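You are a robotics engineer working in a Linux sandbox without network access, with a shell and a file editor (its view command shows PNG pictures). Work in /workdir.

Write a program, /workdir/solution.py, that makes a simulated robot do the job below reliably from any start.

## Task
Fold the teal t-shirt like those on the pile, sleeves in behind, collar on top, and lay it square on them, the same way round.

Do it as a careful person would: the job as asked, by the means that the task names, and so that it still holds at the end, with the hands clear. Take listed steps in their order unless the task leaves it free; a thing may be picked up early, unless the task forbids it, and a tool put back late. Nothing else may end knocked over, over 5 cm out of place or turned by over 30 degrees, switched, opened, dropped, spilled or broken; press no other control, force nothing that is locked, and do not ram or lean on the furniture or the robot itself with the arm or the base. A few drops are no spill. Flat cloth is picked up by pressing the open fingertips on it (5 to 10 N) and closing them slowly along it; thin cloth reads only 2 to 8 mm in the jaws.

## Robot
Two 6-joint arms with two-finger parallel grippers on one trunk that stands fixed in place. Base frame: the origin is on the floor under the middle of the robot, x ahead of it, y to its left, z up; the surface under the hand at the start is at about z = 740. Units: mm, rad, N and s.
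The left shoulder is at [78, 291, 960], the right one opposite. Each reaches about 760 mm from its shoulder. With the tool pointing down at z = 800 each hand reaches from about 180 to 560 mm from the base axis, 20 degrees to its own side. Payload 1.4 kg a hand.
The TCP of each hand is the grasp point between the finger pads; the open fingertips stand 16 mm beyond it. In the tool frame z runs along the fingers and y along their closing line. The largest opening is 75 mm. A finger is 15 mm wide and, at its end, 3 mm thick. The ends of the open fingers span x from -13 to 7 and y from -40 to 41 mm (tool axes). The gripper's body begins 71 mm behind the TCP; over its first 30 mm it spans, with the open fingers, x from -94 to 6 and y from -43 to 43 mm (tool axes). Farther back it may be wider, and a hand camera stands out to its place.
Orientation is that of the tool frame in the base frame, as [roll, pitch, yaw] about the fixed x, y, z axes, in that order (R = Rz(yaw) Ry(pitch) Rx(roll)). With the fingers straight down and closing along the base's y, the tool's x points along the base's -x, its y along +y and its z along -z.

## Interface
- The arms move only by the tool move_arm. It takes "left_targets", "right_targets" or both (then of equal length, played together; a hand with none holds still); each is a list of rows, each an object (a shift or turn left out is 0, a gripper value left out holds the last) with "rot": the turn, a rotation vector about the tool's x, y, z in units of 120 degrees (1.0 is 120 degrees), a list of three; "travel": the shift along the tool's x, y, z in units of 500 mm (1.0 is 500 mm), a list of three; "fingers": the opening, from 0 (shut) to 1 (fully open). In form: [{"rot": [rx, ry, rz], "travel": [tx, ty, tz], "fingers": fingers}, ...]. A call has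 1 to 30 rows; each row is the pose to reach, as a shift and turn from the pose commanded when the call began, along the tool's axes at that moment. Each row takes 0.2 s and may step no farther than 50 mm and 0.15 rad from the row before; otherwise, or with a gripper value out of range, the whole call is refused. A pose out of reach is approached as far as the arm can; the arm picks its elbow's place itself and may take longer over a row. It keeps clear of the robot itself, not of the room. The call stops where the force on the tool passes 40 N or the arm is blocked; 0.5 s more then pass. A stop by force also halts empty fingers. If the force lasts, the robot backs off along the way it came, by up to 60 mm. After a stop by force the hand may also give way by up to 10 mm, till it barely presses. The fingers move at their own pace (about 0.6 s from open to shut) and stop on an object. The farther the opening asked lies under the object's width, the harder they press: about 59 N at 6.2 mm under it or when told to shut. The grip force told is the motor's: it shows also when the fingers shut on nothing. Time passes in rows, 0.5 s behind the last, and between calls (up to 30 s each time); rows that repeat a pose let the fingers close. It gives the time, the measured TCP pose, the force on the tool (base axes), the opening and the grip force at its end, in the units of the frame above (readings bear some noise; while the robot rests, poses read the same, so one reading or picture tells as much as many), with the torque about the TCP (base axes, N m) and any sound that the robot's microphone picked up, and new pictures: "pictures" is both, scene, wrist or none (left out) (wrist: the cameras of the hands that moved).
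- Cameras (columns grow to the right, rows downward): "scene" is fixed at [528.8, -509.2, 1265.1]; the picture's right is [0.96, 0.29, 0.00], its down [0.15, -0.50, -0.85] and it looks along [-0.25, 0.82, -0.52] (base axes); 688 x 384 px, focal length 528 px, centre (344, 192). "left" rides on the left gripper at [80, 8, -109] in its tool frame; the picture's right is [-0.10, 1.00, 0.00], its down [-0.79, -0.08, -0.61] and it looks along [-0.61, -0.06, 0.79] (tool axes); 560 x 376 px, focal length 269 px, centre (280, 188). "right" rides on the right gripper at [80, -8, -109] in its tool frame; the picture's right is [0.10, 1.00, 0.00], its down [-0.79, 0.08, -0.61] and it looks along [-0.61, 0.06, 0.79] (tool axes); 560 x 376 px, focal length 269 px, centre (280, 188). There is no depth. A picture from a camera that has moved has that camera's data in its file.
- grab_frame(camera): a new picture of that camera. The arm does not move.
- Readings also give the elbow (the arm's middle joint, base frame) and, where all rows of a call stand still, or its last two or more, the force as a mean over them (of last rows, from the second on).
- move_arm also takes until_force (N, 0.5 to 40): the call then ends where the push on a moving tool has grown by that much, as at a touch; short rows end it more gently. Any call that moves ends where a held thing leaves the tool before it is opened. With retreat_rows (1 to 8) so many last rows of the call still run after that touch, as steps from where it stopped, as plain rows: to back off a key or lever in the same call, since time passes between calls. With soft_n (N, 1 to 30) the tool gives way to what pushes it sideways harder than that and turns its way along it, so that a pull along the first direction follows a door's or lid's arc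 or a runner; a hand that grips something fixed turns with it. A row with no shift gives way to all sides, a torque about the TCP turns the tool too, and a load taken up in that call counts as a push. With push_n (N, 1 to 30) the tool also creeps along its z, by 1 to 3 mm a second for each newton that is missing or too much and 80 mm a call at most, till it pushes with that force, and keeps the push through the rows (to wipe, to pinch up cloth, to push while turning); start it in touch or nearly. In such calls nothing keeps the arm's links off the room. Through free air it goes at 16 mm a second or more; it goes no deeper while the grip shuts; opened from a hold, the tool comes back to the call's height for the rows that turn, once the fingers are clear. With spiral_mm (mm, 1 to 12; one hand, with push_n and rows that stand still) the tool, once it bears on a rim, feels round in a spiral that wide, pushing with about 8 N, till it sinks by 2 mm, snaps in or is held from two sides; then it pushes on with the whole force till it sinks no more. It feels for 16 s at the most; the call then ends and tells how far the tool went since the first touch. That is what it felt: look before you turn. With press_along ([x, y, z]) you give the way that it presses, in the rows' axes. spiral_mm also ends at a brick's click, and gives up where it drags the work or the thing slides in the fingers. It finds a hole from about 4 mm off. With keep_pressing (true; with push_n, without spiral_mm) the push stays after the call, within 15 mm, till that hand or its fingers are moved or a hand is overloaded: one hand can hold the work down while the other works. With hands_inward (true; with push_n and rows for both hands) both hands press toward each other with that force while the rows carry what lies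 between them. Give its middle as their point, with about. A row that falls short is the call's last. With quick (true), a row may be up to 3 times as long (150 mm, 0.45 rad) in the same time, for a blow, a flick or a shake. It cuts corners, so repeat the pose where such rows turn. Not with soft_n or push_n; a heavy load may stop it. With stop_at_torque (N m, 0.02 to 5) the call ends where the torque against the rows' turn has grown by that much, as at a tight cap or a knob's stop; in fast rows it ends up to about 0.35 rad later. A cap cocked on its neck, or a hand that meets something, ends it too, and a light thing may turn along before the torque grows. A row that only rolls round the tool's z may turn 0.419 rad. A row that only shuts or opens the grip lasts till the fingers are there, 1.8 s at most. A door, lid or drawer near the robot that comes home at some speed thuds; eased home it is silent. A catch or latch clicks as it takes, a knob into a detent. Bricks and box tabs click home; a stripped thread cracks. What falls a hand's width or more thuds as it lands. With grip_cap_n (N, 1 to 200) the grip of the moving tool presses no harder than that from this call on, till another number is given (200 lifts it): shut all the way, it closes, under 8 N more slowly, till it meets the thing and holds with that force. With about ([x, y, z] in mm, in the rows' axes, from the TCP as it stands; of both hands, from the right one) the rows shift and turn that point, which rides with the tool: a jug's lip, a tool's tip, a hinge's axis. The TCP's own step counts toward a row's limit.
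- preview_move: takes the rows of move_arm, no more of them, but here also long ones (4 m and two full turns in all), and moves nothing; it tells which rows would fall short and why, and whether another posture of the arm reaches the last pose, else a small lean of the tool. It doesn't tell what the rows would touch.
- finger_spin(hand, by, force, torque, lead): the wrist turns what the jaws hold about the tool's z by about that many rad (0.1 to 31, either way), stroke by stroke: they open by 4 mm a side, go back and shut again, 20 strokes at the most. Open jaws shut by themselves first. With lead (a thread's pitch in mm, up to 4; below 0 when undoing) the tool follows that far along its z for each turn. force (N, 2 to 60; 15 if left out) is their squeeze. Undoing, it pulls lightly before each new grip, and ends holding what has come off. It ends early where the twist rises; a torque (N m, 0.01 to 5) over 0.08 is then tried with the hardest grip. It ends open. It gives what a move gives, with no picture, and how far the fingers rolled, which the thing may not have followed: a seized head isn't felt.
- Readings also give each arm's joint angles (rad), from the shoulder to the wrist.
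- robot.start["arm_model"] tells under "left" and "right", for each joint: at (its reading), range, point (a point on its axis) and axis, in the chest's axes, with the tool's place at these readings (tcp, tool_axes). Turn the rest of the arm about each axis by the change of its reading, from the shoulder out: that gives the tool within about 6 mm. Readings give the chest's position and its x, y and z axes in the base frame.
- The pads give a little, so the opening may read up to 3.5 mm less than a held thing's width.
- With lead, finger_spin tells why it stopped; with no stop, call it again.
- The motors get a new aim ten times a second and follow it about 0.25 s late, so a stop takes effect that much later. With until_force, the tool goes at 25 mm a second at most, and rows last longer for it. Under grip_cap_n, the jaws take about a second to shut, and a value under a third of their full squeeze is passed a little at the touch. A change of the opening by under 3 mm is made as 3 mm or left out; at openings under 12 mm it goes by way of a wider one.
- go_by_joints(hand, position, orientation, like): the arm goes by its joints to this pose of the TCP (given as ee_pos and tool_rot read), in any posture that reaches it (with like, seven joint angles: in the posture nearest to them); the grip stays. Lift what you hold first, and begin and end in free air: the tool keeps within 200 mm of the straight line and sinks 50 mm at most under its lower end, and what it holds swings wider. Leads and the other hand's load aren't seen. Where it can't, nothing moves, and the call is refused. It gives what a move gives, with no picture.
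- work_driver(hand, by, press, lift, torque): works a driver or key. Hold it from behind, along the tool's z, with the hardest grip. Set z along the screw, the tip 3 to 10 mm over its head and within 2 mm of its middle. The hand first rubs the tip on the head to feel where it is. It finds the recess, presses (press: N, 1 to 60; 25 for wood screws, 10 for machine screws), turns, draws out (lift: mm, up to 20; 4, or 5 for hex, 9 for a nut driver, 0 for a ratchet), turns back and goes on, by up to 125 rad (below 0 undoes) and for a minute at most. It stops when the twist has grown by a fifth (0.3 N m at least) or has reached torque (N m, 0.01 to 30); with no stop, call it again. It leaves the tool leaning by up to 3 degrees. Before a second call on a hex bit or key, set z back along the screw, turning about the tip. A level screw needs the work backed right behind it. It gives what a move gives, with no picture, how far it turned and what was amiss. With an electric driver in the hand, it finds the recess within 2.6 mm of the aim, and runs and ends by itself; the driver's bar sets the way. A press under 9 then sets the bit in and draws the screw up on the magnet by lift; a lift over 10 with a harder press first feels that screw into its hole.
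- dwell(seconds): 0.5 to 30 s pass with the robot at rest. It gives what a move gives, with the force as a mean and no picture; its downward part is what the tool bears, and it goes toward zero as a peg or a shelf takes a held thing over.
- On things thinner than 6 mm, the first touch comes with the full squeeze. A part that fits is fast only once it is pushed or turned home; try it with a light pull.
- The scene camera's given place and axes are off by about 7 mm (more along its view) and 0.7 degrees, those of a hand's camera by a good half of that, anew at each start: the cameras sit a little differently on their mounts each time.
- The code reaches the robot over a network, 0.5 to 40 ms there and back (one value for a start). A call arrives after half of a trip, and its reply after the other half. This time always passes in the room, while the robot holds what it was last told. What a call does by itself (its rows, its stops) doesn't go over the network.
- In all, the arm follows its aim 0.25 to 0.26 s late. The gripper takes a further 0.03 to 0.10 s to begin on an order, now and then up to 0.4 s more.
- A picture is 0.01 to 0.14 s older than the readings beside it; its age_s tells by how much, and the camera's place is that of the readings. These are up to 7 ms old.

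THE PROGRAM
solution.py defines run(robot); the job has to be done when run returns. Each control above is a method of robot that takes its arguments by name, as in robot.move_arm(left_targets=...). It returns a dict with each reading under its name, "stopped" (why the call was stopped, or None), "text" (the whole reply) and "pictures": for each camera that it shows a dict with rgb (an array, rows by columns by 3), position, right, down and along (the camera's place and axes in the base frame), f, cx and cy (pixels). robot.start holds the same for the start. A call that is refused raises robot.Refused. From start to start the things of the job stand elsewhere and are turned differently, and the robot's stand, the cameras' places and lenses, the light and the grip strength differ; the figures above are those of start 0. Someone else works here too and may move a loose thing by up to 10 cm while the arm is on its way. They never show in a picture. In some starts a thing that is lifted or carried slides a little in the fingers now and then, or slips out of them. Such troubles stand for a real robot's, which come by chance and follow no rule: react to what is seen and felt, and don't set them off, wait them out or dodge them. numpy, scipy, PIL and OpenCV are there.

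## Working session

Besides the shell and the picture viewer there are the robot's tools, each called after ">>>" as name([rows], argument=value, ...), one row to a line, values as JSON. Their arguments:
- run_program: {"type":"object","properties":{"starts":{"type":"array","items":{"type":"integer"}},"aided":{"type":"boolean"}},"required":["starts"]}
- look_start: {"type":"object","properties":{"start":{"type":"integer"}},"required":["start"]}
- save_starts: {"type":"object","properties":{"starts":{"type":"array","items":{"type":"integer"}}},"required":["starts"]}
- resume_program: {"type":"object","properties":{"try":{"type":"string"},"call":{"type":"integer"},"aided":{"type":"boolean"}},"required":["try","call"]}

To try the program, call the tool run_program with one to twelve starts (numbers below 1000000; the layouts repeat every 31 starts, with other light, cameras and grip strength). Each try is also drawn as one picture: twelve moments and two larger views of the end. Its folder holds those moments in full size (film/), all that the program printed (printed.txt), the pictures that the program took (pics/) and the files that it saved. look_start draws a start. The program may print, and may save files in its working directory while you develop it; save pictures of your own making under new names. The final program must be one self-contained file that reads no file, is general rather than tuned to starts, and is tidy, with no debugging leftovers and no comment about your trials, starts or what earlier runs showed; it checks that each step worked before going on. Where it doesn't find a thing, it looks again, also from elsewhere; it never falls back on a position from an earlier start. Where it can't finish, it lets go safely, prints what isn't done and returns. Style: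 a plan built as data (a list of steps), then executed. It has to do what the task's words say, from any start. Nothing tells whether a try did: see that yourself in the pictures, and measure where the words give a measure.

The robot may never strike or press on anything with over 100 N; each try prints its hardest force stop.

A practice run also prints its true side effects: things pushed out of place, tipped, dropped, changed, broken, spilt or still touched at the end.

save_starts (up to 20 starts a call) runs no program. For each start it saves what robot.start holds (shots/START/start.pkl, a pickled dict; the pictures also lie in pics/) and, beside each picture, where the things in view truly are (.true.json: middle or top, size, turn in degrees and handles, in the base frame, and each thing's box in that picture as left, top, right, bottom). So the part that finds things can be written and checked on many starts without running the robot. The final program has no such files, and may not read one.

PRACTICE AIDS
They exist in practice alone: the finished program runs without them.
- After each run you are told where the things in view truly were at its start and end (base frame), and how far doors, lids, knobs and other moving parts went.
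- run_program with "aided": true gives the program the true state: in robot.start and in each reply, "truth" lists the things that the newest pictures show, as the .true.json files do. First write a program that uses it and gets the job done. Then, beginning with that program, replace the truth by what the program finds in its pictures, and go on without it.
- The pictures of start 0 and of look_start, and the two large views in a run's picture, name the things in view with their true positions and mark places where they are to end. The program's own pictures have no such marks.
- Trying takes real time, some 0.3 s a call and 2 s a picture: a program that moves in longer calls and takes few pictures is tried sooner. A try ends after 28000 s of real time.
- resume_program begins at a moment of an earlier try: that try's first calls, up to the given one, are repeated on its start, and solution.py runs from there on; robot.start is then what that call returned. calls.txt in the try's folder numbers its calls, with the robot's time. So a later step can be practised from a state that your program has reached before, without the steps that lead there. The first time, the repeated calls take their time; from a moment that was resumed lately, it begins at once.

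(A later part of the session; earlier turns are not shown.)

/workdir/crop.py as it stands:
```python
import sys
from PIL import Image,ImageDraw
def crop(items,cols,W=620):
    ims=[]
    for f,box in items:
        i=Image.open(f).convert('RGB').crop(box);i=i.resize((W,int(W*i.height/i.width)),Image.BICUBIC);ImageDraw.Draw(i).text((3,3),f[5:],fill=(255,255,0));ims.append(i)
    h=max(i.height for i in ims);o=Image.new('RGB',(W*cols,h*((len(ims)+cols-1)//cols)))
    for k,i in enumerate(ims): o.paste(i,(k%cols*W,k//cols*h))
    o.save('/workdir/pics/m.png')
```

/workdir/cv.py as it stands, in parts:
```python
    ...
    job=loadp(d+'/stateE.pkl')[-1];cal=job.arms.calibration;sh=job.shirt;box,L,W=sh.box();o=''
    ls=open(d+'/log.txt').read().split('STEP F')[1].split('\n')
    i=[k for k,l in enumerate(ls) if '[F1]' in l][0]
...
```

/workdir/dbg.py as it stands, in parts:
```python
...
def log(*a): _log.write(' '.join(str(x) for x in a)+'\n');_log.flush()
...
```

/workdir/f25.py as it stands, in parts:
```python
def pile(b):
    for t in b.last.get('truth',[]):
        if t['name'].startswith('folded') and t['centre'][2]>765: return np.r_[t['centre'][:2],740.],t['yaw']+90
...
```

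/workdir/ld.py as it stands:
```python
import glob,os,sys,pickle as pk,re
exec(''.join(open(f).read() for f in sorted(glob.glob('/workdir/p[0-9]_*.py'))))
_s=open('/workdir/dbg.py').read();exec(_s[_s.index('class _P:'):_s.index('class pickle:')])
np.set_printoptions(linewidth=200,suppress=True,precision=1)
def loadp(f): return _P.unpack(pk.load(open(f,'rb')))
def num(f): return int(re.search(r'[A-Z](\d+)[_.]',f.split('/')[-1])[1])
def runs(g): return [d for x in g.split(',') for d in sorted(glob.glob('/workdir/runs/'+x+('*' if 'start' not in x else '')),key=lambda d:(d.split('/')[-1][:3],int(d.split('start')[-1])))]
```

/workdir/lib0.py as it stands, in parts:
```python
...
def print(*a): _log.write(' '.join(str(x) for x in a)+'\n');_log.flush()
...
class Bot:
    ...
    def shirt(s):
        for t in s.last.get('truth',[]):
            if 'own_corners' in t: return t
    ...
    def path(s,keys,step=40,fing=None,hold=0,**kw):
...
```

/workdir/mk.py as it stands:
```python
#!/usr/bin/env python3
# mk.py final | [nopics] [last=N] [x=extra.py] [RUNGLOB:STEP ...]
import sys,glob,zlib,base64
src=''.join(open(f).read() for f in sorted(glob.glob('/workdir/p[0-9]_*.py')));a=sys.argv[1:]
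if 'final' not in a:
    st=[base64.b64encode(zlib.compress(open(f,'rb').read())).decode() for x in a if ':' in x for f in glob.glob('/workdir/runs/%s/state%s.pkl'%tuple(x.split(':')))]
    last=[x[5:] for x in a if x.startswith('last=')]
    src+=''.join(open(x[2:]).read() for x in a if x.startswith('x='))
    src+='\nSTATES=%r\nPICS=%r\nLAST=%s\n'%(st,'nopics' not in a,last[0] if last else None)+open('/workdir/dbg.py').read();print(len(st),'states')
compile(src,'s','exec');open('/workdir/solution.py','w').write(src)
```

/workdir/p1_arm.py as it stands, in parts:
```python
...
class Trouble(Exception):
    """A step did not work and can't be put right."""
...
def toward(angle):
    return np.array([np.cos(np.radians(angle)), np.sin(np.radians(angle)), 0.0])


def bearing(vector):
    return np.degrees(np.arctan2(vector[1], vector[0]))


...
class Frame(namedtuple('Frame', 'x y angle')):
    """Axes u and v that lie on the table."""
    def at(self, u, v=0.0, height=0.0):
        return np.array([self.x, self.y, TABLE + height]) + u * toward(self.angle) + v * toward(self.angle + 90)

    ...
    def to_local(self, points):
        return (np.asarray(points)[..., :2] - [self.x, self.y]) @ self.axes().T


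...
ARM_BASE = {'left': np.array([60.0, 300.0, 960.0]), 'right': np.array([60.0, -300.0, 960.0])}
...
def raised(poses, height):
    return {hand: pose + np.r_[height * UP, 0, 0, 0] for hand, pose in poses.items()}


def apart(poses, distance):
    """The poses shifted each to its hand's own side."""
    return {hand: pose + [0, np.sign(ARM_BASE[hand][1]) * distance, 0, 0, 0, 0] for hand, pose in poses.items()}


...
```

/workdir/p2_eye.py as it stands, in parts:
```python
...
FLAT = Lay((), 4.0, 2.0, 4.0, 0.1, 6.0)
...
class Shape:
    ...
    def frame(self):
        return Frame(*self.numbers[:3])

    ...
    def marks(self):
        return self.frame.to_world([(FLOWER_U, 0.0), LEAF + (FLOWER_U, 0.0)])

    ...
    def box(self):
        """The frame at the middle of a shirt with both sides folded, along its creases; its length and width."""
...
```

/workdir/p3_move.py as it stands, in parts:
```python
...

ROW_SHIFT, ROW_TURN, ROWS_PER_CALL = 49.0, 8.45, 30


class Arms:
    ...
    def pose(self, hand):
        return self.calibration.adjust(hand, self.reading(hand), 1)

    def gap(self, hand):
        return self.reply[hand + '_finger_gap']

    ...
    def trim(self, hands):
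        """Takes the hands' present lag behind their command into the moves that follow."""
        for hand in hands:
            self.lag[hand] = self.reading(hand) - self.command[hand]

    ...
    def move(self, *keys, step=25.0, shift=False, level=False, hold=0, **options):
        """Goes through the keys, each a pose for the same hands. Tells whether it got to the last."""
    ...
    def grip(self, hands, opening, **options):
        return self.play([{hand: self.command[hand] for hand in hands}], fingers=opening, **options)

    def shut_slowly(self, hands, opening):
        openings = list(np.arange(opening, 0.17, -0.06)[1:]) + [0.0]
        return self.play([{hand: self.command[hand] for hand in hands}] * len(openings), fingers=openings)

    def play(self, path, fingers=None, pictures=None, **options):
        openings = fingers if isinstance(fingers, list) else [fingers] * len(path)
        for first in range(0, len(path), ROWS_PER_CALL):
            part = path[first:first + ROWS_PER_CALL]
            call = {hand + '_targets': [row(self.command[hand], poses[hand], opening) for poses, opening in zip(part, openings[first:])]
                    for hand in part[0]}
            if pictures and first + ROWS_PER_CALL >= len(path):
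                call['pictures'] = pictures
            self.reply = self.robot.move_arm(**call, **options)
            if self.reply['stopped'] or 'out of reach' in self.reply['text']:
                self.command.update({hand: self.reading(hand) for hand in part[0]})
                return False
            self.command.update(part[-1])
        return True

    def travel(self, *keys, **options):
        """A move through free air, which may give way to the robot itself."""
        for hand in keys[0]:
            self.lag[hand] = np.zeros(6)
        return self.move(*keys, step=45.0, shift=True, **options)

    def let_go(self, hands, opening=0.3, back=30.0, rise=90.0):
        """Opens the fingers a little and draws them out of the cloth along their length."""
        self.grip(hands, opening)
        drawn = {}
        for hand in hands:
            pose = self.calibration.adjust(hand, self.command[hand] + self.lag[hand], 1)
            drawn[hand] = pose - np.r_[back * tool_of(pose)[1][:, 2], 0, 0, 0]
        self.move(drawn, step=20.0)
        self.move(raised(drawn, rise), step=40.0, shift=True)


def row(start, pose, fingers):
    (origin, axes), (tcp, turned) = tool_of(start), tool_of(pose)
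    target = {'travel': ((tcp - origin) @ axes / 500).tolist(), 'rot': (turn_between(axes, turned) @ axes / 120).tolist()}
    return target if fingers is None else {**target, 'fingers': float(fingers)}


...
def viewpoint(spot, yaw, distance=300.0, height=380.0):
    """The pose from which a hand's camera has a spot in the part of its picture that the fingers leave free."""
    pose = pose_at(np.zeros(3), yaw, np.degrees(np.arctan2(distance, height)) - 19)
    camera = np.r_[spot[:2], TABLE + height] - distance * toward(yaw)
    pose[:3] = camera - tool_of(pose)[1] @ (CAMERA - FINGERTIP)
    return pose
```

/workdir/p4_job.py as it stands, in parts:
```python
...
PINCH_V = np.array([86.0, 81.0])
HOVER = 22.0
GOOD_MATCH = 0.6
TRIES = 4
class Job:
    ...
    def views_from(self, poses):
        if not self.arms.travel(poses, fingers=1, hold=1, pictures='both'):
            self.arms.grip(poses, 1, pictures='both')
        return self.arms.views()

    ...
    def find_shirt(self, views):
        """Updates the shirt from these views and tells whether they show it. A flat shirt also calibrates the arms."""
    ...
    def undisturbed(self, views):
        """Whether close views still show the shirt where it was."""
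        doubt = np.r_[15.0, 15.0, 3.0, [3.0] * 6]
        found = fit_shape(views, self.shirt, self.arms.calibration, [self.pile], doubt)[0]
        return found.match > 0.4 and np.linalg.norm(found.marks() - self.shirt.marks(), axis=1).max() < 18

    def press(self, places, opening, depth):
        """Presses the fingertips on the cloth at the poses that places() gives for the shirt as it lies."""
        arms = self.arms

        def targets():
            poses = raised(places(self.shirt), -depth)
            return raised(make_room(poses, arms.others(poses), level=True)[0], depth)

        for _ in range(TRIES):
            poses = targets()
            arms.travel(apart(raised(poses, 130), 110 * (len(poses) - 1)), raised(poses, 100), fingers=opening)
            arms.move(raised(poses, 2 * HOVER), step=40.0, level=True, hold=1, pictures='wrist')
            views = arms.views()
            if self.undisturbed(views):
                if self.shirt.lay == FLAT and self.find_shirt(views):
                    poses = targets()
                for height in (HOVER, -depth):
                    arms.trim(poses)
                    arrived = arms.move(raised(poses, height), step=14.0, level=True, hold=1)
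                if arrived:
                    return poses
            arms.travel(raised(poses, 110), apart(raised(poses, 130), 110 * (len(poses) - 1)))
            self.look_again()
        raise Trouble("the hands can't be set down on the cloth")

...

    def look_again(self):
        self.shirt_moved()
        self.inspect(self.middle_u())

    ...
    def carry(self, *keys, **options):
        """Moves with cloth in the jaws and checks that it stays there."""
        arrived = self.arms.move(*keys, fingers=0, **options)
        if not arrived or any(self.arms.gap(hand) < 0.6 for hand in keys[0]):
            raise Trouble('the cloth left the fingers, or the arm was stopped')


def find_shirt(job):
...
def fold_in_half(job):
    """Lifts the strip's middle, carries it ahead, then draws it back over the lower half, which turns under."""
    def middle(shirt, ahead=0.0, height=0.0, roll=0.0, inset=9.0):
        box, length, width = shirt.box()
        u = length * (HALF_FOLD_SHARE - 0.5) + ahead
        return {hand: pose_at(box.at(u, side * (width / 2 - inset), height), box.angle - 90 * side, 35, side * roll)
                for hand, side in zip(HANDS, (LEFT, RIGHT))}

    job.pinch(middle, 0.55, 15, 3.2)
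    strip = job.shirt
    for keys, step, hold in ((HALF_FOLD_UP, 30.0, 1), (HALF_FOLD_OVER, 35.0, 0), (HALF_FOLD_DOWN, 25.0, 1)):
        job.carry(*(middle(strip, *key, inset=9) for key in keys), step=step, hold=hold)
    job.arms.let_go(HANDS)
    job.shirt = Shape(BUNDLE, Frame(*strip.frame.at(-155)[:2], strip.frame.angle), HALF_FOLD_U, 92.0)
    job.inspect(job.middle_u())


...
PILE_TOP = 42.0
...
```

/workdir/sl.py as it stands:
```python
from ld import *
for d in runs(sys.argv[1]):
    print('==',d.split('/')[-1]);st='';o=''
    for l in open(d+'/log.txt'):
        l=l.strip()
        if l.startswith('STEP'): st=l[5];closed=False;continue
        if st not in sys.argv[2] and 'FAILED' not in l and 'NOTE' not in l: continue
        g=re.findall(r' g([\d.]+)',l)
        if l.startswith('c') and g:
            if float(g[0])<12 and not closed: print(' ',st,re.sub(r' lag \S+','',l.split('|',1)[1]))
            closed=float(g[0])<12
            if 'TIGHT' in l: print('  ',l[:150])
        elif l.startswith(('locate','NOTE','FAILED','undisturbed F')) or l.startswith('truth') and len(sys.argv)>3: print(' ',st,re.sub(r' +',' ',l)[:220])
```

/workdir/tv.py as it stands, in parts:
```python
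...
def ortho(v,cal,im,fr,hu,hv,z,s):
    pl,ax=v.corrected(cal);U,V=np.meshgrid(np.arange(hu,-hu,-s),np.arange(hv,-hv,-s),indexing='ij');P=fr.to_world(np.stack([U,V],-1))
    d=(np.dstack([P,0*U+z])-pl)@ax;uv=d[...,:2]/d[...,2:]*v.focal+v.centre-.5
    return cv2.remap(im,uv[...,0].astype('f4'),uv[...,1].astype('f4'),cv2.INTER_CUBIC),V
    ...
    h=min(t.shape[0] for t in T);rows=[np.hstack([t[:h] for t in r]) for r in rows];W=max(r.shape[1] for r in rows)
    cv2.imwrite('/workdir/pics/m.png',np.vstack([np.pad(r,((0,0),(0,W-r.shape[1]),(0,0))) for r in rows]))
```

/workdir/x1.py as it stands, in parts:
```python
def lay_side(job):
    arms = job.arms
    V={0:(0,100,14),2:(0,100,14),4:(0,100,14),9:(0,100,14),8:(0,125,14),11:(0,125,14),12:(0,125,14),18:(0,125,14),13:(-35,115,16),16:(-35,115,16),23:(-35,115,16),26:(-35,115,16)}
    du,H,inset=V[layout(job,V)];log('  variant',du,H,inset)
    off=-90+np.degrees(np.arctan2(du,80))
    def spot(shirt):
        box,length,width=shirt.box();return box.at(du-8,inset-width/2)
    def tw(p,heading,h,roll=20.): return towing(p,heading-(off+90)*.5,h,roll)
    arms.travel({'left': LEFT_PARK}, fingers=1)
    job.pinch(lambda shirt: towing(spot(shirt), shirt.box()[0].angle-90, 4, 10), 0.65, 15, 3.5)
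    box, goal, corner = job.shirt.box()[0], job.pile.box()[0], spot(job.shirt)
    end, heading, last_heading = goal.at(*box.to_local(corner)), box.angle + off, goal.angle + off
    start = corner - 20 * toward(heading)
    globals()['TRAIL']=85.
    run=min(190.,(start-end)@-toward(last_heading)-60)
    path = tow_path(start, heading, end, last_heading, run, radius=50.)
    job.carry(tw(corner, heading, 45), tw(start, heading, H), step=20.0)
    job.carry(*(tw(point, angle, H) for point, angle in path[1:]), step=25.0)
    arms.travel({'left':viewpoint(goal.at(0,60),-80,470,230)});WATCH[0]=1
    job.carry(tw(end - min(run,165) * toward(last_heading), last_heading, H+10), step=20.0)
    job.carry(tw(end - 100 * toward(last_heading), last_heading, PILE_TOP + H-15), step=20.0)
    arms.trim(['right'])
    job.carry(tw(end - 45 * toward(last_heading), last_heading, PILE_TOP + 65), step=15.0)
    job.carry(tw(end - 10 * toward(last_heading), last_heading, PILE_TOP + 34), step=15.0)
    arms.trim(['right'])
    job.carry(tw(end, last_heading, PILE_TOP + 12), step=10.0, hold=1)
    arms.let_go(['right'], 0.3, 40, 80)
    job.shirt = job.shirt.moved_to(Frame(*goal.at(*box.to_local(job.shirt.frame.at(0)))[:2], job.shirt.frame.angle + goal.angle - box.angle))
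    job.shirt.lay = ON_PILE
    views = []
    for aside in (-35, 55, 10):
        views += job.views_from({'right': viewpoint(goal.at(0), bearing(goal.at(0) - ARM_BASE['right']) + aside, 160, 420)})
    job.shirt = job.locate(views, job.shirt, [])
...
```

```bash
cd /workdir && python3 - <<'E'
s=open('p3_move.py').read()
a=s.index("    def shut_slowly(");b=s.index("            if pictures and first")
s=s[:a]+"""    def play(self, path, fingers=None, pictures=None, **options):
        for first in range(0, len(path), ROWS_PER_CALL):
            part = path[first:first + ROWS_PER_CALL]
            call = {hand + '_targets': [row(self.command[hand], poses[hand], fingers) for poses in part] for hand in part[0]}
"""+s[b:]
open('p3_move.py','w').write(s)
s=open('p4_job.py').read()
a=s.index("        for _ in range(TRIES):\n            poses = targets()");b=s.index("    def look_again(self):")
s=s[:a]+'''        confirmed = False
        for _ in range(TRIES):
            poses = targets()
            arms.travel(apart(raised(poses, 130), 110 * (len(poses) - 1)), raised(poses, 100), fingers=opening)
            arms.move(raised(poses, 2 * HOVER), step=40.0, level=True, hold=1, pictures='wrist')
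            views = arms.views()
            if confirmed or self.undisturbed(views):
                if self.shirt.lay == FLAT and self.find_shirt(views):
                    poses = targets()
                arms.trim(poses)
                if arms.set_down(poses, depth):
                    return poses
            arms.travel(raised(poses, 110), apart(raised(poses, 130), 110 * (len(poses) - 1)))
            before = self.shirt.marks()
            self.look_again()
            confirmed = np.linalg.norm(self.shirt.marks() - before, axis=1).max() < 10
        raise Trouble("the hands can't be set down on the cloth")

    def pinch(self, places, opening, depth, least):
        """Presses and closes the fingers. A hand that holds too little cloth tries again a little aside and deeper."""
        arms = self.arms
        for _ in range(2):
            poses = slack = self.press(places, opening, depth)
            for attempt, aside in enumerate((5.0, -3.0, 9.0, None)):
                arms.grip(slack, 0)
                slack = {hand: pose for hand, pose in poses.items() if arms.gap(hand) < least}
                if not slack:
                    return poses
                if aside is None:
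                    break
                arms.grip(slack, opening)
                slack = {hand: pose + np.r_[aside * toward(pose[3]), 0, 0, 0] for hand, pose in slack.items()}
                arms.set_down(slack, depth + 2 * attempt + 2)
            arms.let_go(poses, opening)
            self.look_again()
        raise Trouble('the fingers get no hold on the cloth')

'''+s[b:]
s=s.replace("inset=9.0)","inset=17.0)").replace("inset=9)","inset=14)").replace("job.pinch(middle, 0.55, 15, 3.2)","job.pinch(middle, 0.62, 15, 3.0)").replace("HOVER = 22.0\n","")
open('p4_job.py','w').write(s)
s=open('p3_move.py').read()
s=s.replace("ROW_SHIFT, ROW_TURN, ROWS_PER_CALL = 49.0, 8.45, 30\n","ROW_SHIFT, ROW_TURN, ROWS_PER_CALL = 49.0, 8.45, 30\nHOVER = 22.0\n")
s=s.replace("    def let_go(self",'''    def set_down(self, poses, depth):
        """Presses the fingertips on these places by aiming so deep below them."""
        self.move(raised(poses, HOVER), step=14.0, level=True, hold=1)
        self.trim(poses)
        return self.move(raised(poses, -depth), step=14.0, level=True, hold=1)

    def let_go(self''')
open('p3_move.py','w').write(s)
s=open('x1.py').read()
import re
s=re.sub(r"    V=\{.*\}\n","    V={0:(0,125,14),2:(0,125,14),9:(0,125,14),4:(15,125,14),18:(15,125,14),16:(15,125,14),8:(0,142,14),11:(0,142,14),26:(0,142,14),12:(15,142,14),13:(15,142,14),23:(15,142,14)}\n",s)
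s=s.replace("off=-90+np.degrees(np.arctan2(du,80))","off=-90+np.degrees(np.arctan2(du-8,80))")
s=s.replace("    job.carry(tw(end - 100 * toward(last_heading), last_heading, PILE_TOP + H-15), step=20.0)","    job.carry(tw(end - 100 * toward(last_heading), last_heading, PILE_TOP + 112), step=20.0)")
open('x1.py','w').write(s)
E
cat > gv.py <<'E'
# final top views with the pile's outline (green), and the 25 mm limit (yellow)
from cv import *
from tv import ortho
T=[]
for d in runs(sys.argv[1]):
    if not os.path.exists(d+'/stateG.pkl'): continue
    job=loadp(sorted(glob.glob(d+'/state?.pkl'))[-1])[-1];f=sorted(glob.glob(f'{d}/fit_[G-K]*.pkl'),key=lambda f:(f.split('fit_')[1][0],num(f)))[-1];views,guess,cal,others,sh=loadp(f)
    v=[v for v in views if v.name=='right'][-1];im=cv2.imread(f.replace('fit_','').replace('.pkl','_right.jpg'));fr=job.pile.box()[0];s=.85;H=165;W=145
    im=ortho(v,cal,im,fr,H,W,795,s)[0];im=np.ascontiguousarray(np.clip(im*(125/np.percentile(im[...,1],60)),0,255).astype('u1'))
    px=lambda uv:(int((W-uv[1])/s),int((H-uv[0])/s))
    for e,c in((0,(0,255,0)),(25,(0,255,255))): cv2.rectangle(im,px((114.5+e,94.5+e)),px((-114.5-e,-94.5-e)),c,1)
    lg=open(d+'/log.txt').read();t=re.findall(r'truth own (.*) ext (.*) neck (\S+) top (\S+) \| piles (\S+)',lg)[-1];tp=Frame(*map(float,t[4].split(',')))
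    ext=tp.to_local(np.array(eval(t[1])));neck=tp.to_local(np.array(eval(t[2])));hem=tp.to_local(np.array(eval(t[0])))
    for p in ext: cv2.circle(im,px(p),3,(0,0,255),-1)
    cv2.circle(im,px(neck),3,(255,0,255),-1)
    var=re.findall(r'variant (.*)',lg);b=sh.box()[0]
    cv2.putText(im,d.split('/')[-1].replace('start','')+' '+(var[-1] if var else '')+' top'+t[3][:3],(2,12),0,.45,(255,255,255),1);T.append(im)
    print(d[-11:],'ext',np.round(ext).astype(int).tolist(),'neck',np.round(neck),'fit',np.round(fr.to_local([b.x,b.y])),'ang %.1f fl %.1f'%(b.angle-fr.angle,sh.frame.angle-job.pile.frame.angle),'pile err',np.round(np.r_[tp.to_local([fr.x,fr.y]),fr.angle-tp.angle],1))
n=int(sys.argv[2]) if len(sys.argv)>2 else 4
T+=[0*T[0]]*(-len(T)%n);cv2.imwrite('/workdir/pics/m.png',np.vstack([np.hstack(T[i:i+n]) for i in range(0,len(T),n)]))
E
./mk.py x=x1.py && python3 dry.py 0 9 && grep -c "" /tmp/d/log.txt; grep -E "FAILED|TIGHT" /tmp/d/log.txt; python3 gv.py 048,047_start4 
```

```text
0 states
138
/048_start8 ext [[-119, 66], [-92, -102], [89, -86], [80, 104]] neck [95. 11.] fit [-1. -5.] ang 2.7 fl 8.7 pile err [3.5 1.6 0.3]
/048_start9 ext [[-81, 80], [-101, -90], [67, -140], [126, 53]] neck [116. -54.] fit [ 12. -15.] ang -6.5 fl -3.5 pile err [ 4.9  1.6 -0.4]
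048_start16 ext [[-109, -92], [80, -73], [102, 84], [-97, 81]] neck [101. -24.] fit [10. -4.] ang 0.5 fl -1.6 pile err [-2.1 -0.1 -0.4]
/047_start4 ext [[-105, 74], [-100, -91], [86, -104], [83, 98]] neck [ 94. -19.] fit [-6. -9.] ang -1.7 fl -1.3 pile err [ 2.6 -1.2 -0.1]
```

View /workdir/pics/m.png

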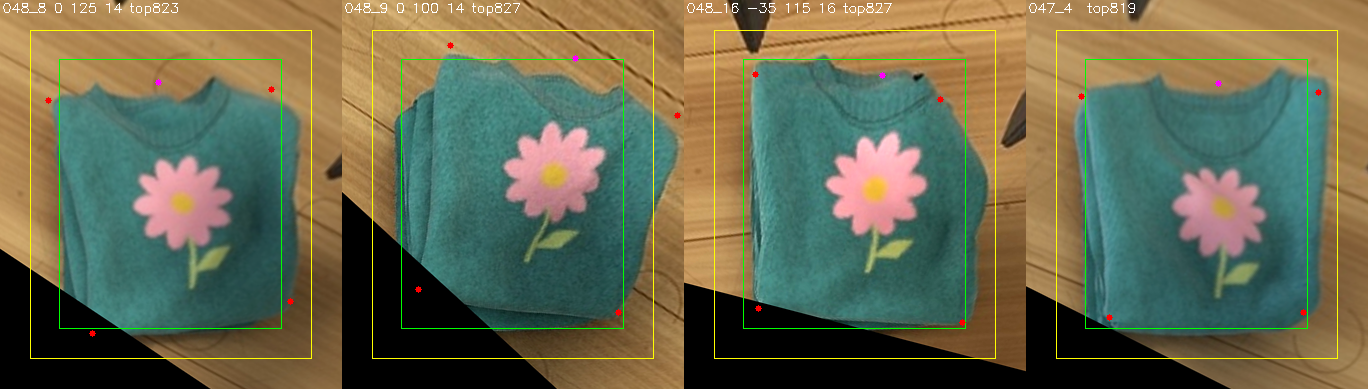

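```bash
cd /workdir && python3 - <<'E'
s=open('x1.py').read()
s=s.replace("""        views += job.views_from({'right': viewpoint(goal.at(0), bearing(goal.at(0) - ARM_BASE['right']) + aside, 160, 420)})""","""        yaw=bearing(goal.at(0) - ARM_BASE['right']) + aside
        views += job.views_from({'right': viewpoint(goal.at(0)-30*toward(yaw), yaw, 110, 450)})""")
open('x1.py','w').write(s)
E
./mk.py x=x1.py && G=1 python3 dry.py 9 11 13 18 && grep -B3 "END G" /tmp/d/log.txt | cut -c1-70
```

```text
0 states
   c23 t30 [G-1]  | r 443,-441,1020,-61,11,6 lag -0,-0,0,-0,-0,0 F-1,-
   c24 t33 [G-1]  | r 415,-531,1015,30,6,-10 lag -0,-0,0,0,0,0 F-1,-0,
   c25 t35 [G-1]  | r 433,-492,1055,-15,20,-3 lag -0,-0,0,-0,0,0 F-1,-
  END G call 25 real 2
--
   c51 t29 [G-1]  | r 264,-403,1019,-72,4,4 lag -0,0,0,0,0,0 F0,0,-1 g
   c52 t32 [G-1]  | r 217,-491,1020,18,0,-6 lag -0,0,0,-0,0,-0 F0,0,-1
   c53 t34 [G-1]  | r 224,-438,1020,-27,6,-1 lag -0,0,0,-0,0,0 F0,0,-1
  END G call 53 real 3
--
   c79 t29 [G-1]  | r 279,-280,1018,-40,4,4 lag -0,0,-0,0,0,0 F1,0,-1 
   c80 t32 [G-1]  | r 285,-380,1018,50,-0,-6 lag -0,0,0,0,0,-0 F1,0,-1
   c81 t34 [G-1]  | r 263,-331,1019,5,6,-1 lag -0,0,0,0,0,-0 F1,0,-1 g
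  END G call 81 real 4
--
   c107 t29 [G-1]  | r 392,-268,1024,-36,7,5 lag -0,-0,0,0,0,0 F0,0,-0
   c108 t32 [G-1]  | r 405,-364,1022,54,2,-7 lag -0,0,0,0,0,-0 F0,0,-0
   c109 t34 [G-1]  | r 380,-318,1027,9,9,-1 lag -0,0,0,0,0,0 F0,0,-0 g
  END G call 109 real 5
```

>>> run_program(starts=[0,2,4,8,9,11,12,13,16,18,23,26], aided=true)

```text
start 0: the program ran to its end; ended at 164 s after 80 calls; force stops 0; side effects: none; picture: runs/049_start0/film.png
truly, at the start (base frame, mm): teal t-shirt middle [488.0, 23.0, 742.0], its own corners (two of the hem, then the upper outer ends) [[236.0, 156.0, 742.0], [282.0, -174.0, 742.0], [637.0, -211.0, 743.0], [567.0, 289.0, 743.0]], the middle of its top edge [689.0, 51.0, 742.0], 100% lying open; folded teal t-shirt middle [380.0, -452.0, 771.0], turned -90.0 degrees; folded teal t-shirt middle [390.0, -449.0, 750.0], turned -92.0 degrees
truly, at the end (base frame, mm): teal t-shirt middle [371.0, -459.0, 795.0], its own corners (two of the hem, then the upper outer ends) [[463.0, -383.0, 783.0], [432.0, -513.0, 783.0], [411.0, -421.0, 791.0], [431.0, -503.0, 800.0]], the middle of its top edge [483.0, -461.0, 783.0], 29% lying open; folded teal t-shirt middle [380.0, -452.0, 771.0], turned -90.0 degrees; folded teal t-shirt middle [390.0, -449.0, 750.0], turned -92.0 degrees

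start 2: the program ran to its end; ended at 130 s after 65 calls; force stops 0; side effects: none; picture: runs/049_start2/film.png
truly, at the start (base frame, mm): teal t-shirt middle [482.0, -57.0, 742.0], its own corners (two of the hem, then the upper outer ends) [[271.0, 135.0, 742.0], [233.0, -196.0, 742.0], [568.0, -320.0, 743.0], [624.0, 181.0, 743.0]], the middle of its top edge [684.0, -80.0, 742.0], 100% lying open; folded teal t-shirt middle [432.0, -429.0, 771.0], turned -117.0 degrees
truly, at the end (base frame, mm): teal t-shirt middle [429.0, -427.0, 797.0], its own corners (two of the hem, then the upper outer ends) [[548.0, -387.0, 783.0], [448.0, -502.0, 783.0], [480.0, -439.0, 792.0], [437.0, -494.0, 810.0]], the middle of its top edge [520.0, -484.0, 783.0], 27% lying open; folded teal t-shirt middle [432.0, -429.0, 771.0], turned -117.0 degrees; folded teal t-shirt middle [441.0, -426.0, 750.0], turned -120.0 degrees

start 4: the program ran to its end; ended at 137 s after 65 calls; force stops 0; side effects: none; picture: runs/049_start4/film.png
truly, at the start (base frame, mm): teal t-shirt middle [471.0, -104.0, 742.0], its own corners (two of the hem, then the upper outer ends) [[219.0, 29.0, 742.0], [264.0, -301.0, 742.0], [619.0, -339.0, 743.0], [550.0, 161.0, 743.0]], the middle of its top edge [672.0, -77.0, 742.0], 100% lying open; folded teal t-shirt middle [429.0, -439.0, 771.0], turned -68.0 degrees; folded teal t-shirt middle [437.0, -431.0, 750.0], turned -70.0 degrees
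truly, at the end (base frame, mm): teal t-shirt middle [435.0, -454.0, 794.0], its own corners (two of the hem, then the upper outer ends) [[514.0, -362.0, 789.0], [528.0, -482.0, 783.0], [458.0, -395.0, 795.0], [495.0, -469.0, 792.0]], the middle of its top edge [541.0, -437.0, 783.0], 28% lying open; folded teal t-shirt middle [429.0, -439.0, 771.0], turned -68.0 degrees; folded teal t-shirt middle [437.0, -431.0, 750.0], turned -70.0 degrees

start 8: the program ran to its end; ended at 139 s after 69 calls; force stops 0; side effects: none; picture: runs/049_start8/film.png
truly, at the start (base frame, mm): teal t-shirt middle [431.0, 91.0, 742.0], its own corners (two of the hem, then the upper outer ends) [[177.0, 220.0, 742.0], [228.0, -109.0, 742.0], [583.0, -141.0, 743.0], [505.0, 358.0, 743.0]], the middle of its top edge [631.0, 122.0, 742.0], 100% lying open; folded teal t-shirt middle [394.0, -436.0, 771.0], turned -62.0 degrees; folded teal t-shirt middle [400.0, -432.0, 750.0], turned -64.0 degrees
truly, at the end (base frame, mm): teal t-shirt middle [390.0, -442.0, 798.0], its own corners (two of the hem, then the upper outer ends) [[406.0, -323.0, 779.0], [449.0, -453.0, 783.0], [423.0, -387.0, 793.0], [453.0, -452.0, 804.0]], the middle of its top edge [485.0, -399.0, 783.0], 27% lying open; folded teal t-shirt middle [394.0, -436.0, 771.0], turned -62.0 degrees; folded teal t-shirt middle [400.0, -432.0, 750.0], turned -64.0 degrees

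start 9: the program ran to its end; ended at 143 s after 69 calls; force stops 0; side effects: none; picture: runs/049_start9/film.png
truly, at the start (base frame, mm): teal t-shirt middle [451.0, -116.0, 742.0], its own corners (two of the hem, then the upper outer ends) [[220.0, 52.0, 742.0], [219.0, -281.0, 742.0], [564.0, -369.0, 743.0], [567.0, 136.0, 743.0]], the middle of its top edge [654.0, -117.0, 742.0], 100% lying open; folded teal t-shirt middle [498.0, -509.0, 771.0], turned -56.0 degrees; folded teal t-shirt middle [503.0, -504.0, 750.0], turned -59.0 degrees
truly, at the end (base frame, mm): teal t-shirt middle [512.0, -518.0, 796.0], its own corners (two of the hem, then the upper outer ends) [[529.0, -420.0, 787.0], [591.0, -548.0, 783.0], [532.0, -446.0, 805.0], [575.0, -537.0, 805.0]], the middle of its top edge [604.0, -504.0, 783.0], 27% lying open; folded teal t-shirt middle [498.0, -509.0, 771.0], turned -56.0 degrees; folded teal t-shirt middle [503.0, -504.0, 750.0], turned -59.0 degrees

start 11: the program ran to its end; ended at 149 s after 69 calls; force stops 0; side effects: none; picture: runs/049_start11/film.png
truly, at the start (base frame, mm): teal t-shirt middle [437.0, 27.0, 742.0], its own corners (two of the hem, then the upper outer ends) [[197.0, 181.0, 742.0], [215.0, -151.0, 742.0], [565.0, -219.0, 743.0], [538.0, 285.0, 743.0]], the middle of its top edge [640.0, 38.0, 742.0], 100% lying open; folded teal t-shirt middle [281.0, -466.0, 771.0], turned -107.0 degrees; folded teal t-shirt middle [291.0, -465.0, 750.0], turned -109.0 degrees
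truly, at the end (base frame, mm): teal t-shirt middle [275.0, -474.0, 795.0], its own corners (two of the hem, then the upper outer ends) [[385.0, -441.0, 786.0], [337.0, -551.0, 785.0], [314.0, -457.0, 787.0], [310.0, -538.0, 804.0]], the middle of its top edge [376.0, -516.0, 783.0], 29% lying open; folded teal t-shirt middle [281.0, -466.0, 771.0], turned -107.0 degrees; folded teal t-shirt middle [291.0, -465.0, 750.0], turned -109.0 degrees

start 12: the program ran to its end; ended at 154 s after 76 calls; force stops 0; side effects: none; picture: runs/049_start12/film.png
truly, at the start (base frame, mm): teal t-shirt middle [486.0, 127.0, 742.0], its own corners (two of the hem, then the upper outer ends) [[251.0, 289.0, 742.0], [258.0, -44.0, 742.0], [606.0, -123.0, 743.0], [596.0, 382.0, 743.0]], the middle of its top edge [689.0, 131.0, 742.0], 100% lying open; folded teal t-shirt middle [447.0, -378.0, 771.0], turned -70.0 degrees; folded teal t-shirt middle [456.0, -369.0, 750.0], turned -73.0 degrees
truly, at the end (base frame, mm): teal t-shirt middle [449.0, -394.0, 794.0], its own corners (two of the hem, then the upper outer ends) [[527.0, -327.0, 787.0], [536.0, -437.0, 784.0], [468.0, -323.0, 795.0], [510.0, -428.0, 796.0]], the middle of its top edge [560.0, -381.0, 783.0], 29% lying open; folded teal t-shirt middle [447.0, -378.0, 771.0], turned -70.0 degrees; folded teal t-shirt middle [456.0, -369.0, 750.0], turned -73.0 degrees

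start 13: the program ran to its end; ended at 149 s after 72 calls; force stops 0; side effects: none; picture: runs/049_start13/film.png
truly, at the start (base frame, mm): teal t-shirt middle [501.0, 47.0, 742.0], its own corners (two of the hem, then the upper outer ends) [[226.0, 125.0, 742.0], [339.0, -188.0, 742.0], [694.0, -151.0, 743.0], [523.0, 324.0, 743.0]], the middle of its top edge [692.0, 116.0, 742.0], 100% lying open; folded teal t-shirt middle [325.0, -325.0, 771.0], turned -80.0 degrees; folded teal t-shirt middle [336.0, -313.0, 750.0], turned -83.0 degrees
truly, at the end (base frame, mm): teal t-shirt middle [323.0, -329.0, 795.0], its own corners (two of the hem, then the upper outer ends) [[413.0, -244.0, 785.0], [403.0, -369.0, 783.0], [366.0, -293.0, 799.0], [385.0, -345.0, 795.0]], the middle of its top edge [427.0, -326.0, 783.0], 28% lying open; folded teal t-shirt middle [325.0, -325.0, 771.0], turned -80.0 degrees; folded teal t-shirt middle [336.0, -313.0, 750.0], turned -83.0 degrees

start 16: the program ran to its end; ended at 158 s after 76 calls; force stops 0; side effects: none; picture: runs/049_start16/film.png
truly, at the start (base frame, mm): teal t-shirt middle [559.0, -33.0, 742.0], its own corners (two of the hem, then the upper outer ends) [[278.0, 16.0, 742.0], [423.0, -284.0, 742.0], [772.0, -211.0, 743.0], [552.0, 244.0, 743.0]], the middle of its top edge [741.0, 55.0, 742.0], 100% lying open; folded teal t-shirt middle [392.0, -545.0, 771.0], turned -96.0 degrees; folded teal t-shirt middle [402.0, -548.0, 750.0], turned -98.0 degrees
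truly, at the end (base frame, mm): teal t-shirt middle [387.0, -550.0, 795.0], its own corners (two of the hem, then the upper outer ends) [[453.0, -485.0, 787.0], [423.0, -611.0, 783.0], [438.0, -512.0, 805.0], [432.0, -593.0, 796.0]], the middle of its top edge [489.0, -581.0, 783.0], 28% lying open; folded teal t-shirt middle [392.0, -545.0, 771.0], turned -96.0 degrees; folded teal t-shirt middle [402.0, -548.0, 750.0], turned -98.0 degrees

start 18: the program ran to its end; ended at 150 s after 72 calls; force stops 0; side effects: none; picture: runs/049_start18/film.png
truly, at the start (base frame, mm): teal t-shirt middle [498.0, 44.0, 742.0], its own corners (two of the hem, then the upper outer ends) [[234.0, 153.0, 742.0], [311.0, -171.0, 742.0], [668.0, -174.0, 743.0], [551.0, 316.0, 743.0]], the middle of its top edge [695.0, 91.0, 742.0], 100% lying open; folded teal t-shirt middle [457.0, -308.0, 771.0], turned -120.0 degrees; folded teal t-shirt middle [466.0, -305.0, 750.0], turned -123.0 degrees
truly, at the end (base frame, mm): teal t-shirt middle [450.0, -310.0, 796.0], its own corners (two of the hem, then the upper outer ends) [[562.0, -314.0, 787.0], [494.0, -396.0, 783.0], [512.0, -281.0, 795.0], [474.0, -370.0, 796.0]], the middle of its top edge [525.0, -390.0, 783.0], 27% lying open; folded teal t-shirt middle [457.0, -308.0, 771.0], turned -120.0 degrees; folded teal t-shirt middle [466.0, -305.0, 750.0], turned -123.0 degrees

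start 23: the program ran to its end; ended at 163 s after 80 calls; force stops 0; side effects: none; picture: runs/049_start23/film.png
truly, at the start (base frame, mm): teal t-shirt middle [483.0, -1.0, 742.0], its own corners (two of the hem, then the upper outer ends) [[219.0, 106.0, 742.0], [297.0, -217.0, 742.0], [654.0, -220.0, 743.0], [536.0, 271.0, 743.0]], the middle of its top edge [680.0, 46.0, 742.0], 100% lying open; folded teal t-shirt middle [379.0, -361.0, 771.0], turned -113.0 degrees; folded teal t-shirt middle [388.0, -356.0, 750.0], turned -116.0 degrees
truly, at the end (base frame, mm): teal t-shirt middle [373.0, -367.0, 795.0], its own corners (two of the hem, then the upper outer ends) [[478.0, -331.0, 783.0], [420.0, -453.0, 783.0], [431.0, -336.0, 801.0], [420.0, -417.0, 795.0]], the middle of its top edge [462.0, -416.0, 783.0], 27% lying open; folded teal t-shirt middle [379.0, -361.0, 771.0], turned -113.0 degrees; folded teal t-shirt middle [388.0, -356.0, 750.0], turned -116.0 degrees

start 26: the program ran to its end; ended at 158 s after 76 calls; force stops 0; side effects: none; picture: runs/049_start26/film.png
truly, at the start (base frame, mm): teal t-shirt middle [516.0, 80.0, 742.0], its own corners (two of the hem, then the upper outer ends) [[244.0, 168.0, 742.0], [346.0, -149.0, 742.0], [702.0, -125.0, 743.0], [548.0, 355.0, 743.0]], the middle of its top edge [709.0, 142.0, 742.0], 100% lying open; folded teal t-shirt middle [497.0, -367.0, 771.0], turned -109.0 degrees; folded teal t-shirt middle [506.0, -365.0, 750.0], turned -111.0 degrees
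truly, at the end (base frame, mm): teal t-shirt middle [488.0, -358.0, 796.0], its own corners (two of the hem, then the upper outer ends) [[615.0, -310.0, 779.0], [528.0, -415.0, 783.0], [535.0, -325.0, 801.0], [527.0, -425.0, 798.0]], the middle of its top edge [568.0, -420.0, 783.0], 27% lying open; folded teal t-shirt middle [497.0, -367.0, 771.0], turned -109.0 degrees; folded teal t-shirt middle [506.0, -365.0, 750.0], turned -111.0 degrees
```

```bash
cd /workdir && python3 gv.py 049; python3 sl.py 049 DEF | grep -E "==|F  [lr]|NOTE|undist" | cut -c1-110
```

```text
/049_start0 ext [[-98, -96], [86, -109], [97, 85], [-95, 88]] neck [103.  -9.] fit [  2. -10.] ang -1.1 fl -3.3 pile err [-0.8 -2.7 -0.3]
/049_start2 ext [[-73, -86], [85, -98], [108, 82], [-97, 87]] neck [103.  -9.] fit [7. 2.] ang 0.4 fl 0.5 pile err [ 7.4  4.1 -1.5]
/049_start4 ext [[-87, 81], [-100, -89], [84, -126], [102, 75]] neck [105. -40.] fit [  8. -13.] ang -3.6 fl -0.9 pile err [ 2.5 -1.1 -0.2]
/049_start8 ext [[-99, 86], [-71, -95], [92, -91], [83, 96]] neck [ 98. -10.] fit [ 4. -9.] ang 1.2 fl 4.1 pile err [3.9 1.6 0.3]
/049_start9 ext [[-67, 91], [-103, -80], [65, -133], [123, 51]] neck [ 91. -55.] fit [ 15. -13.] ang -6.9 fl -1.6 pile err [ 5.3  1.3 -0.3]
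049_start11 ext [[-71, -101], [116, -73], [75, 109], [-100, 73]] neck [105. -20.] fit [ 5. -8.] ang 4.7 fl 2.6 pile err [ 5.2 -2.9  0.1]
049_start12 ext [[-86, 80], [-102, -91], [84, -119], [114, 58]] neck [105. -41.] fit [  5. -12.] ang -2.9 fl -0.4 pile err [ 4.7 -1.4 -0.4]
049_start13 ext [[-94, 82], [-100, -88], [81, -115], [96, 94]] neck [100. -19.] fit [-1. -8.] ang -0.7 fl 1.6 pile err [ 2.2  3.5 -0.8]
049_start16 ext [[-112, -73], [80, -115], [102, 81], [-95, 87]] neck [100. -26.] fit [ 3. -9.] ang -6.7 fl -7.6 pile err [-1.8  0.  -0.3]
049_start18 ext [[-71, -89], [107, -91], [100, 80], [-90, 89]] neck [100. -37.] fit [-3. -4.] ang -1.4 fl -6.6 pile err [ 8.7  4.2 -0.4]
049_start23 ext [[-95, -94], [90, -107], [87, 98], [-100, 70]] neck [ 98. -18.] fit [-5. -9.] ang 1.8 fl -2.1 pile err [ 5.8 -2.2 -1.5]
049_start26 ext [[-102, -86], [67, -103], [87, 102], [-100, 75]] neck [ 84. -27.] fit [1. 1.] ang 2.8 fl 0.0 pile err [ 4.5  4.7 -0.6]
== 049_start0
  F undisturbed False 0.90 [-30.5 -0.5]
  F  l 437,53,746,-90,38,0 F-4,3,11 g3.9 | r 443,-64,746,90,38,-2 F-2,-2,10 g4.5
== 049_start2
  F  l 447,-32,747,-90,38,2 F-3,3,8 g5.0 | r 444,-150,748,90,38,-1 F-4,-2,11 g3.9
== 049_start4
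  F  l 441,68,745,-90,38,2 F-4,2,9 g3.3 | r 442,-50,748,90,38,-1 F-2,-2,11 g4.6
== 049_start8
  F  l 443,53,747,-89,39,2 F-2,2,10 g4.9 | r 443,-63,746,90,38,-1 F-2,-2,10 g4.9
== 049_start9
  F  l 438,61,744,-92,37,1 F-4,2,11 g4.0 | r 437,-56,746,88,38,-1 F-1,-2,11 g5.0
== 049_start11
  F undisturbed False 0.95 [20. 2.5]
  F  l 442,56,746,-88,38,2 F-2,1,10 g3.7 | r 448,-63,747,92,38,-2 F-5,-3,10 g7.1
== 049_start12
  F  l 458,198,747,-87,38,2 F-3,3,12 g4.0 | r 461,85,748,93,37,-1 F-3,-2,7 g3.6
== 049_start13
  F  l 439,187,745,-87,38,-0 F-1,3,12 g6.2 | r 448,69,748,92,39,-1 F-5,-2,9 g3.8
== 049_start16
  F  l 445,111,745,-87,38,2 F-3,2,10 g4.6 | r 448,-11,748,93,38,-1 F-2,-2,10 g3.4
== 049_start18
  F  l 439,163,746,-87,38,0 F-4,2,12 g8.7 | r 445,46,749,93,38,-2 F-2,-2,9 g7.6
== 049_start23
  F  l 438,110,745,-88,38,0 F-3,2,11 g1.9 | r 446,-4,746,92,38,-2 F-3,-3,8 g4.1
  F  l 438,106,745,-88,37,1 F-2,1,7 g5.5
== 049_start26
  F  l 440,210,748,-86,38,0 F-4,2,13 g5.3 | r 446,101,747,93,38,-1 F-2,-2,6 g3.1
```

View /workdir/pics/m.png

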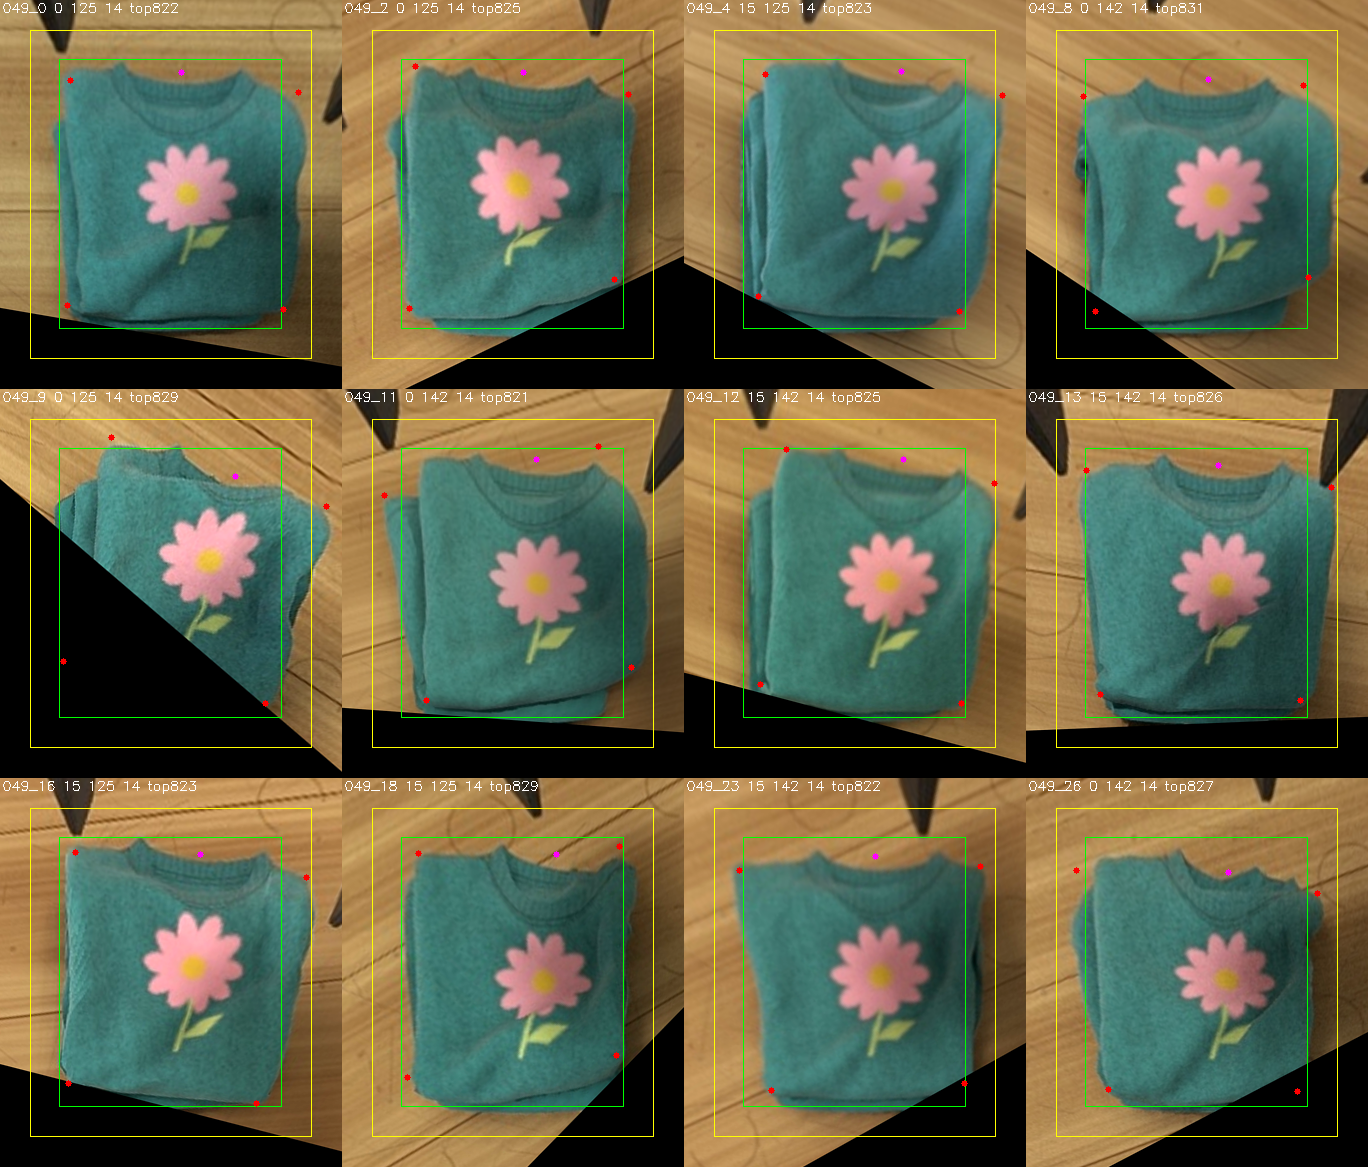

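```bash
cd /workdir; cat > sq.py <<'E'
from ld import *
from crop import crop
L=[]
for d in runs(sys.argv[1]):
    fs=sorted(glob.glob(d+'/G*_left.jpg'),key=num)[-5:];o=num(fs[0])
    L+=[(d[9:]+'/G%d_right.jpg'%(o-2),(130,0,430,200))]+[(f[9:],(150,30,430,217)) for f in fs[:3]+fs[4:]]
crop(L,5,340)
E
python3 sq.py 049_start4,049_start12,049_start9,049_start11,049_start13,049_start23,049_start2;python3 sl.py 049 G | grep -E "==|G  [lr]|NOTE|undist" | cut -c1-110 | paste -sd' ' | sed 's/==/\n/g'
```

```text
 049_start0   G undisturbed False 0.88 [-21.2 2.4]   G  r 388,-78,744,-1,0,13 F-1,-0,7 g6.0   G  r 387,-374,869,-3,-1,20 F-1,2,-1 g5.4 
 049_start2   G  r 392,-163,746,-1,-0,13 F-3,-1,9 g7.3   G  r 484,-362,865,-32,-1,20 F-3,1,-3 g7.3 
 049_start4   G  r 402,-57,746,1,-0,14 F-2,-0,8 g7.0   G  r 392,-365,870,24,-0,20 F-5,2,-1 g6.8 
 049_start8   G undisturbed False 0.83 [-31.7 3.9]   G  r 389,-76,744,-1,-0,13 F-2,-2,8 g5.2   G  r 363,-356,888,25,-1,20 F-5,3,-3 g5.2 
 049_start9   G undisturbed False 0.90 [-24.1 -2.2]   G  r 380,-65,743,-4,-1,14 F0,1,9 g5.9   G  r 458,-430,872,28,9,14 F-3,1,-2 g5.9 
 049_start11   G  r 389,-69,745,6,-0,13 F-1,0,9 g6.4   G  r 313,-395,881,-21,-2,20 F-1,1,-3 g6.2 
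 049_start12   G undisturbed False 0.86 [-16.9 -6.4]   G  r 428,77,747,6,0,14 F4,3,6 g8.4   G  r 416,-300,888,21,-0,21 F-9,3,-2 g8.0 
 049_start13   G  r 415,69,749,8,-0,14 F-3,-1,6 g6.2   G  r 299,-244,882,11,-2,20 F-2,1,-2 g5.9 
 049_start16   G undisturbed False 0.85 [-27.1 0.4]   G  r 411,-22,748,3,-1,14 F-2,-1,9 g6.8   G  r 392,-465,871,-4,-0,20 F-4,3,-2 g6.5 
 049_start18   G  r 415,42,746,7,-0,14 F1,2,8 g7.3   G  r 499,-234,856,-28,-2,19 F-3,-0,-2 g7.0 
 049_start23   G undisturbed False 0.83 [-32.8 -0.3]   G  r 412,-19,744,5,-1,13 F-2,-0,7 g7.0   G  r 405,-290,877,-22,-2,19 F1,0,-3 g7.0 
 049_start26   G undisturbed False 0.92 [-20.3 -1.8]   G  r 403,92,746,10,1,13 F-2,-3,6 g5.1   G  r 537,-286,879,-22,-1,20 F-5,1,-3 g5.1
```

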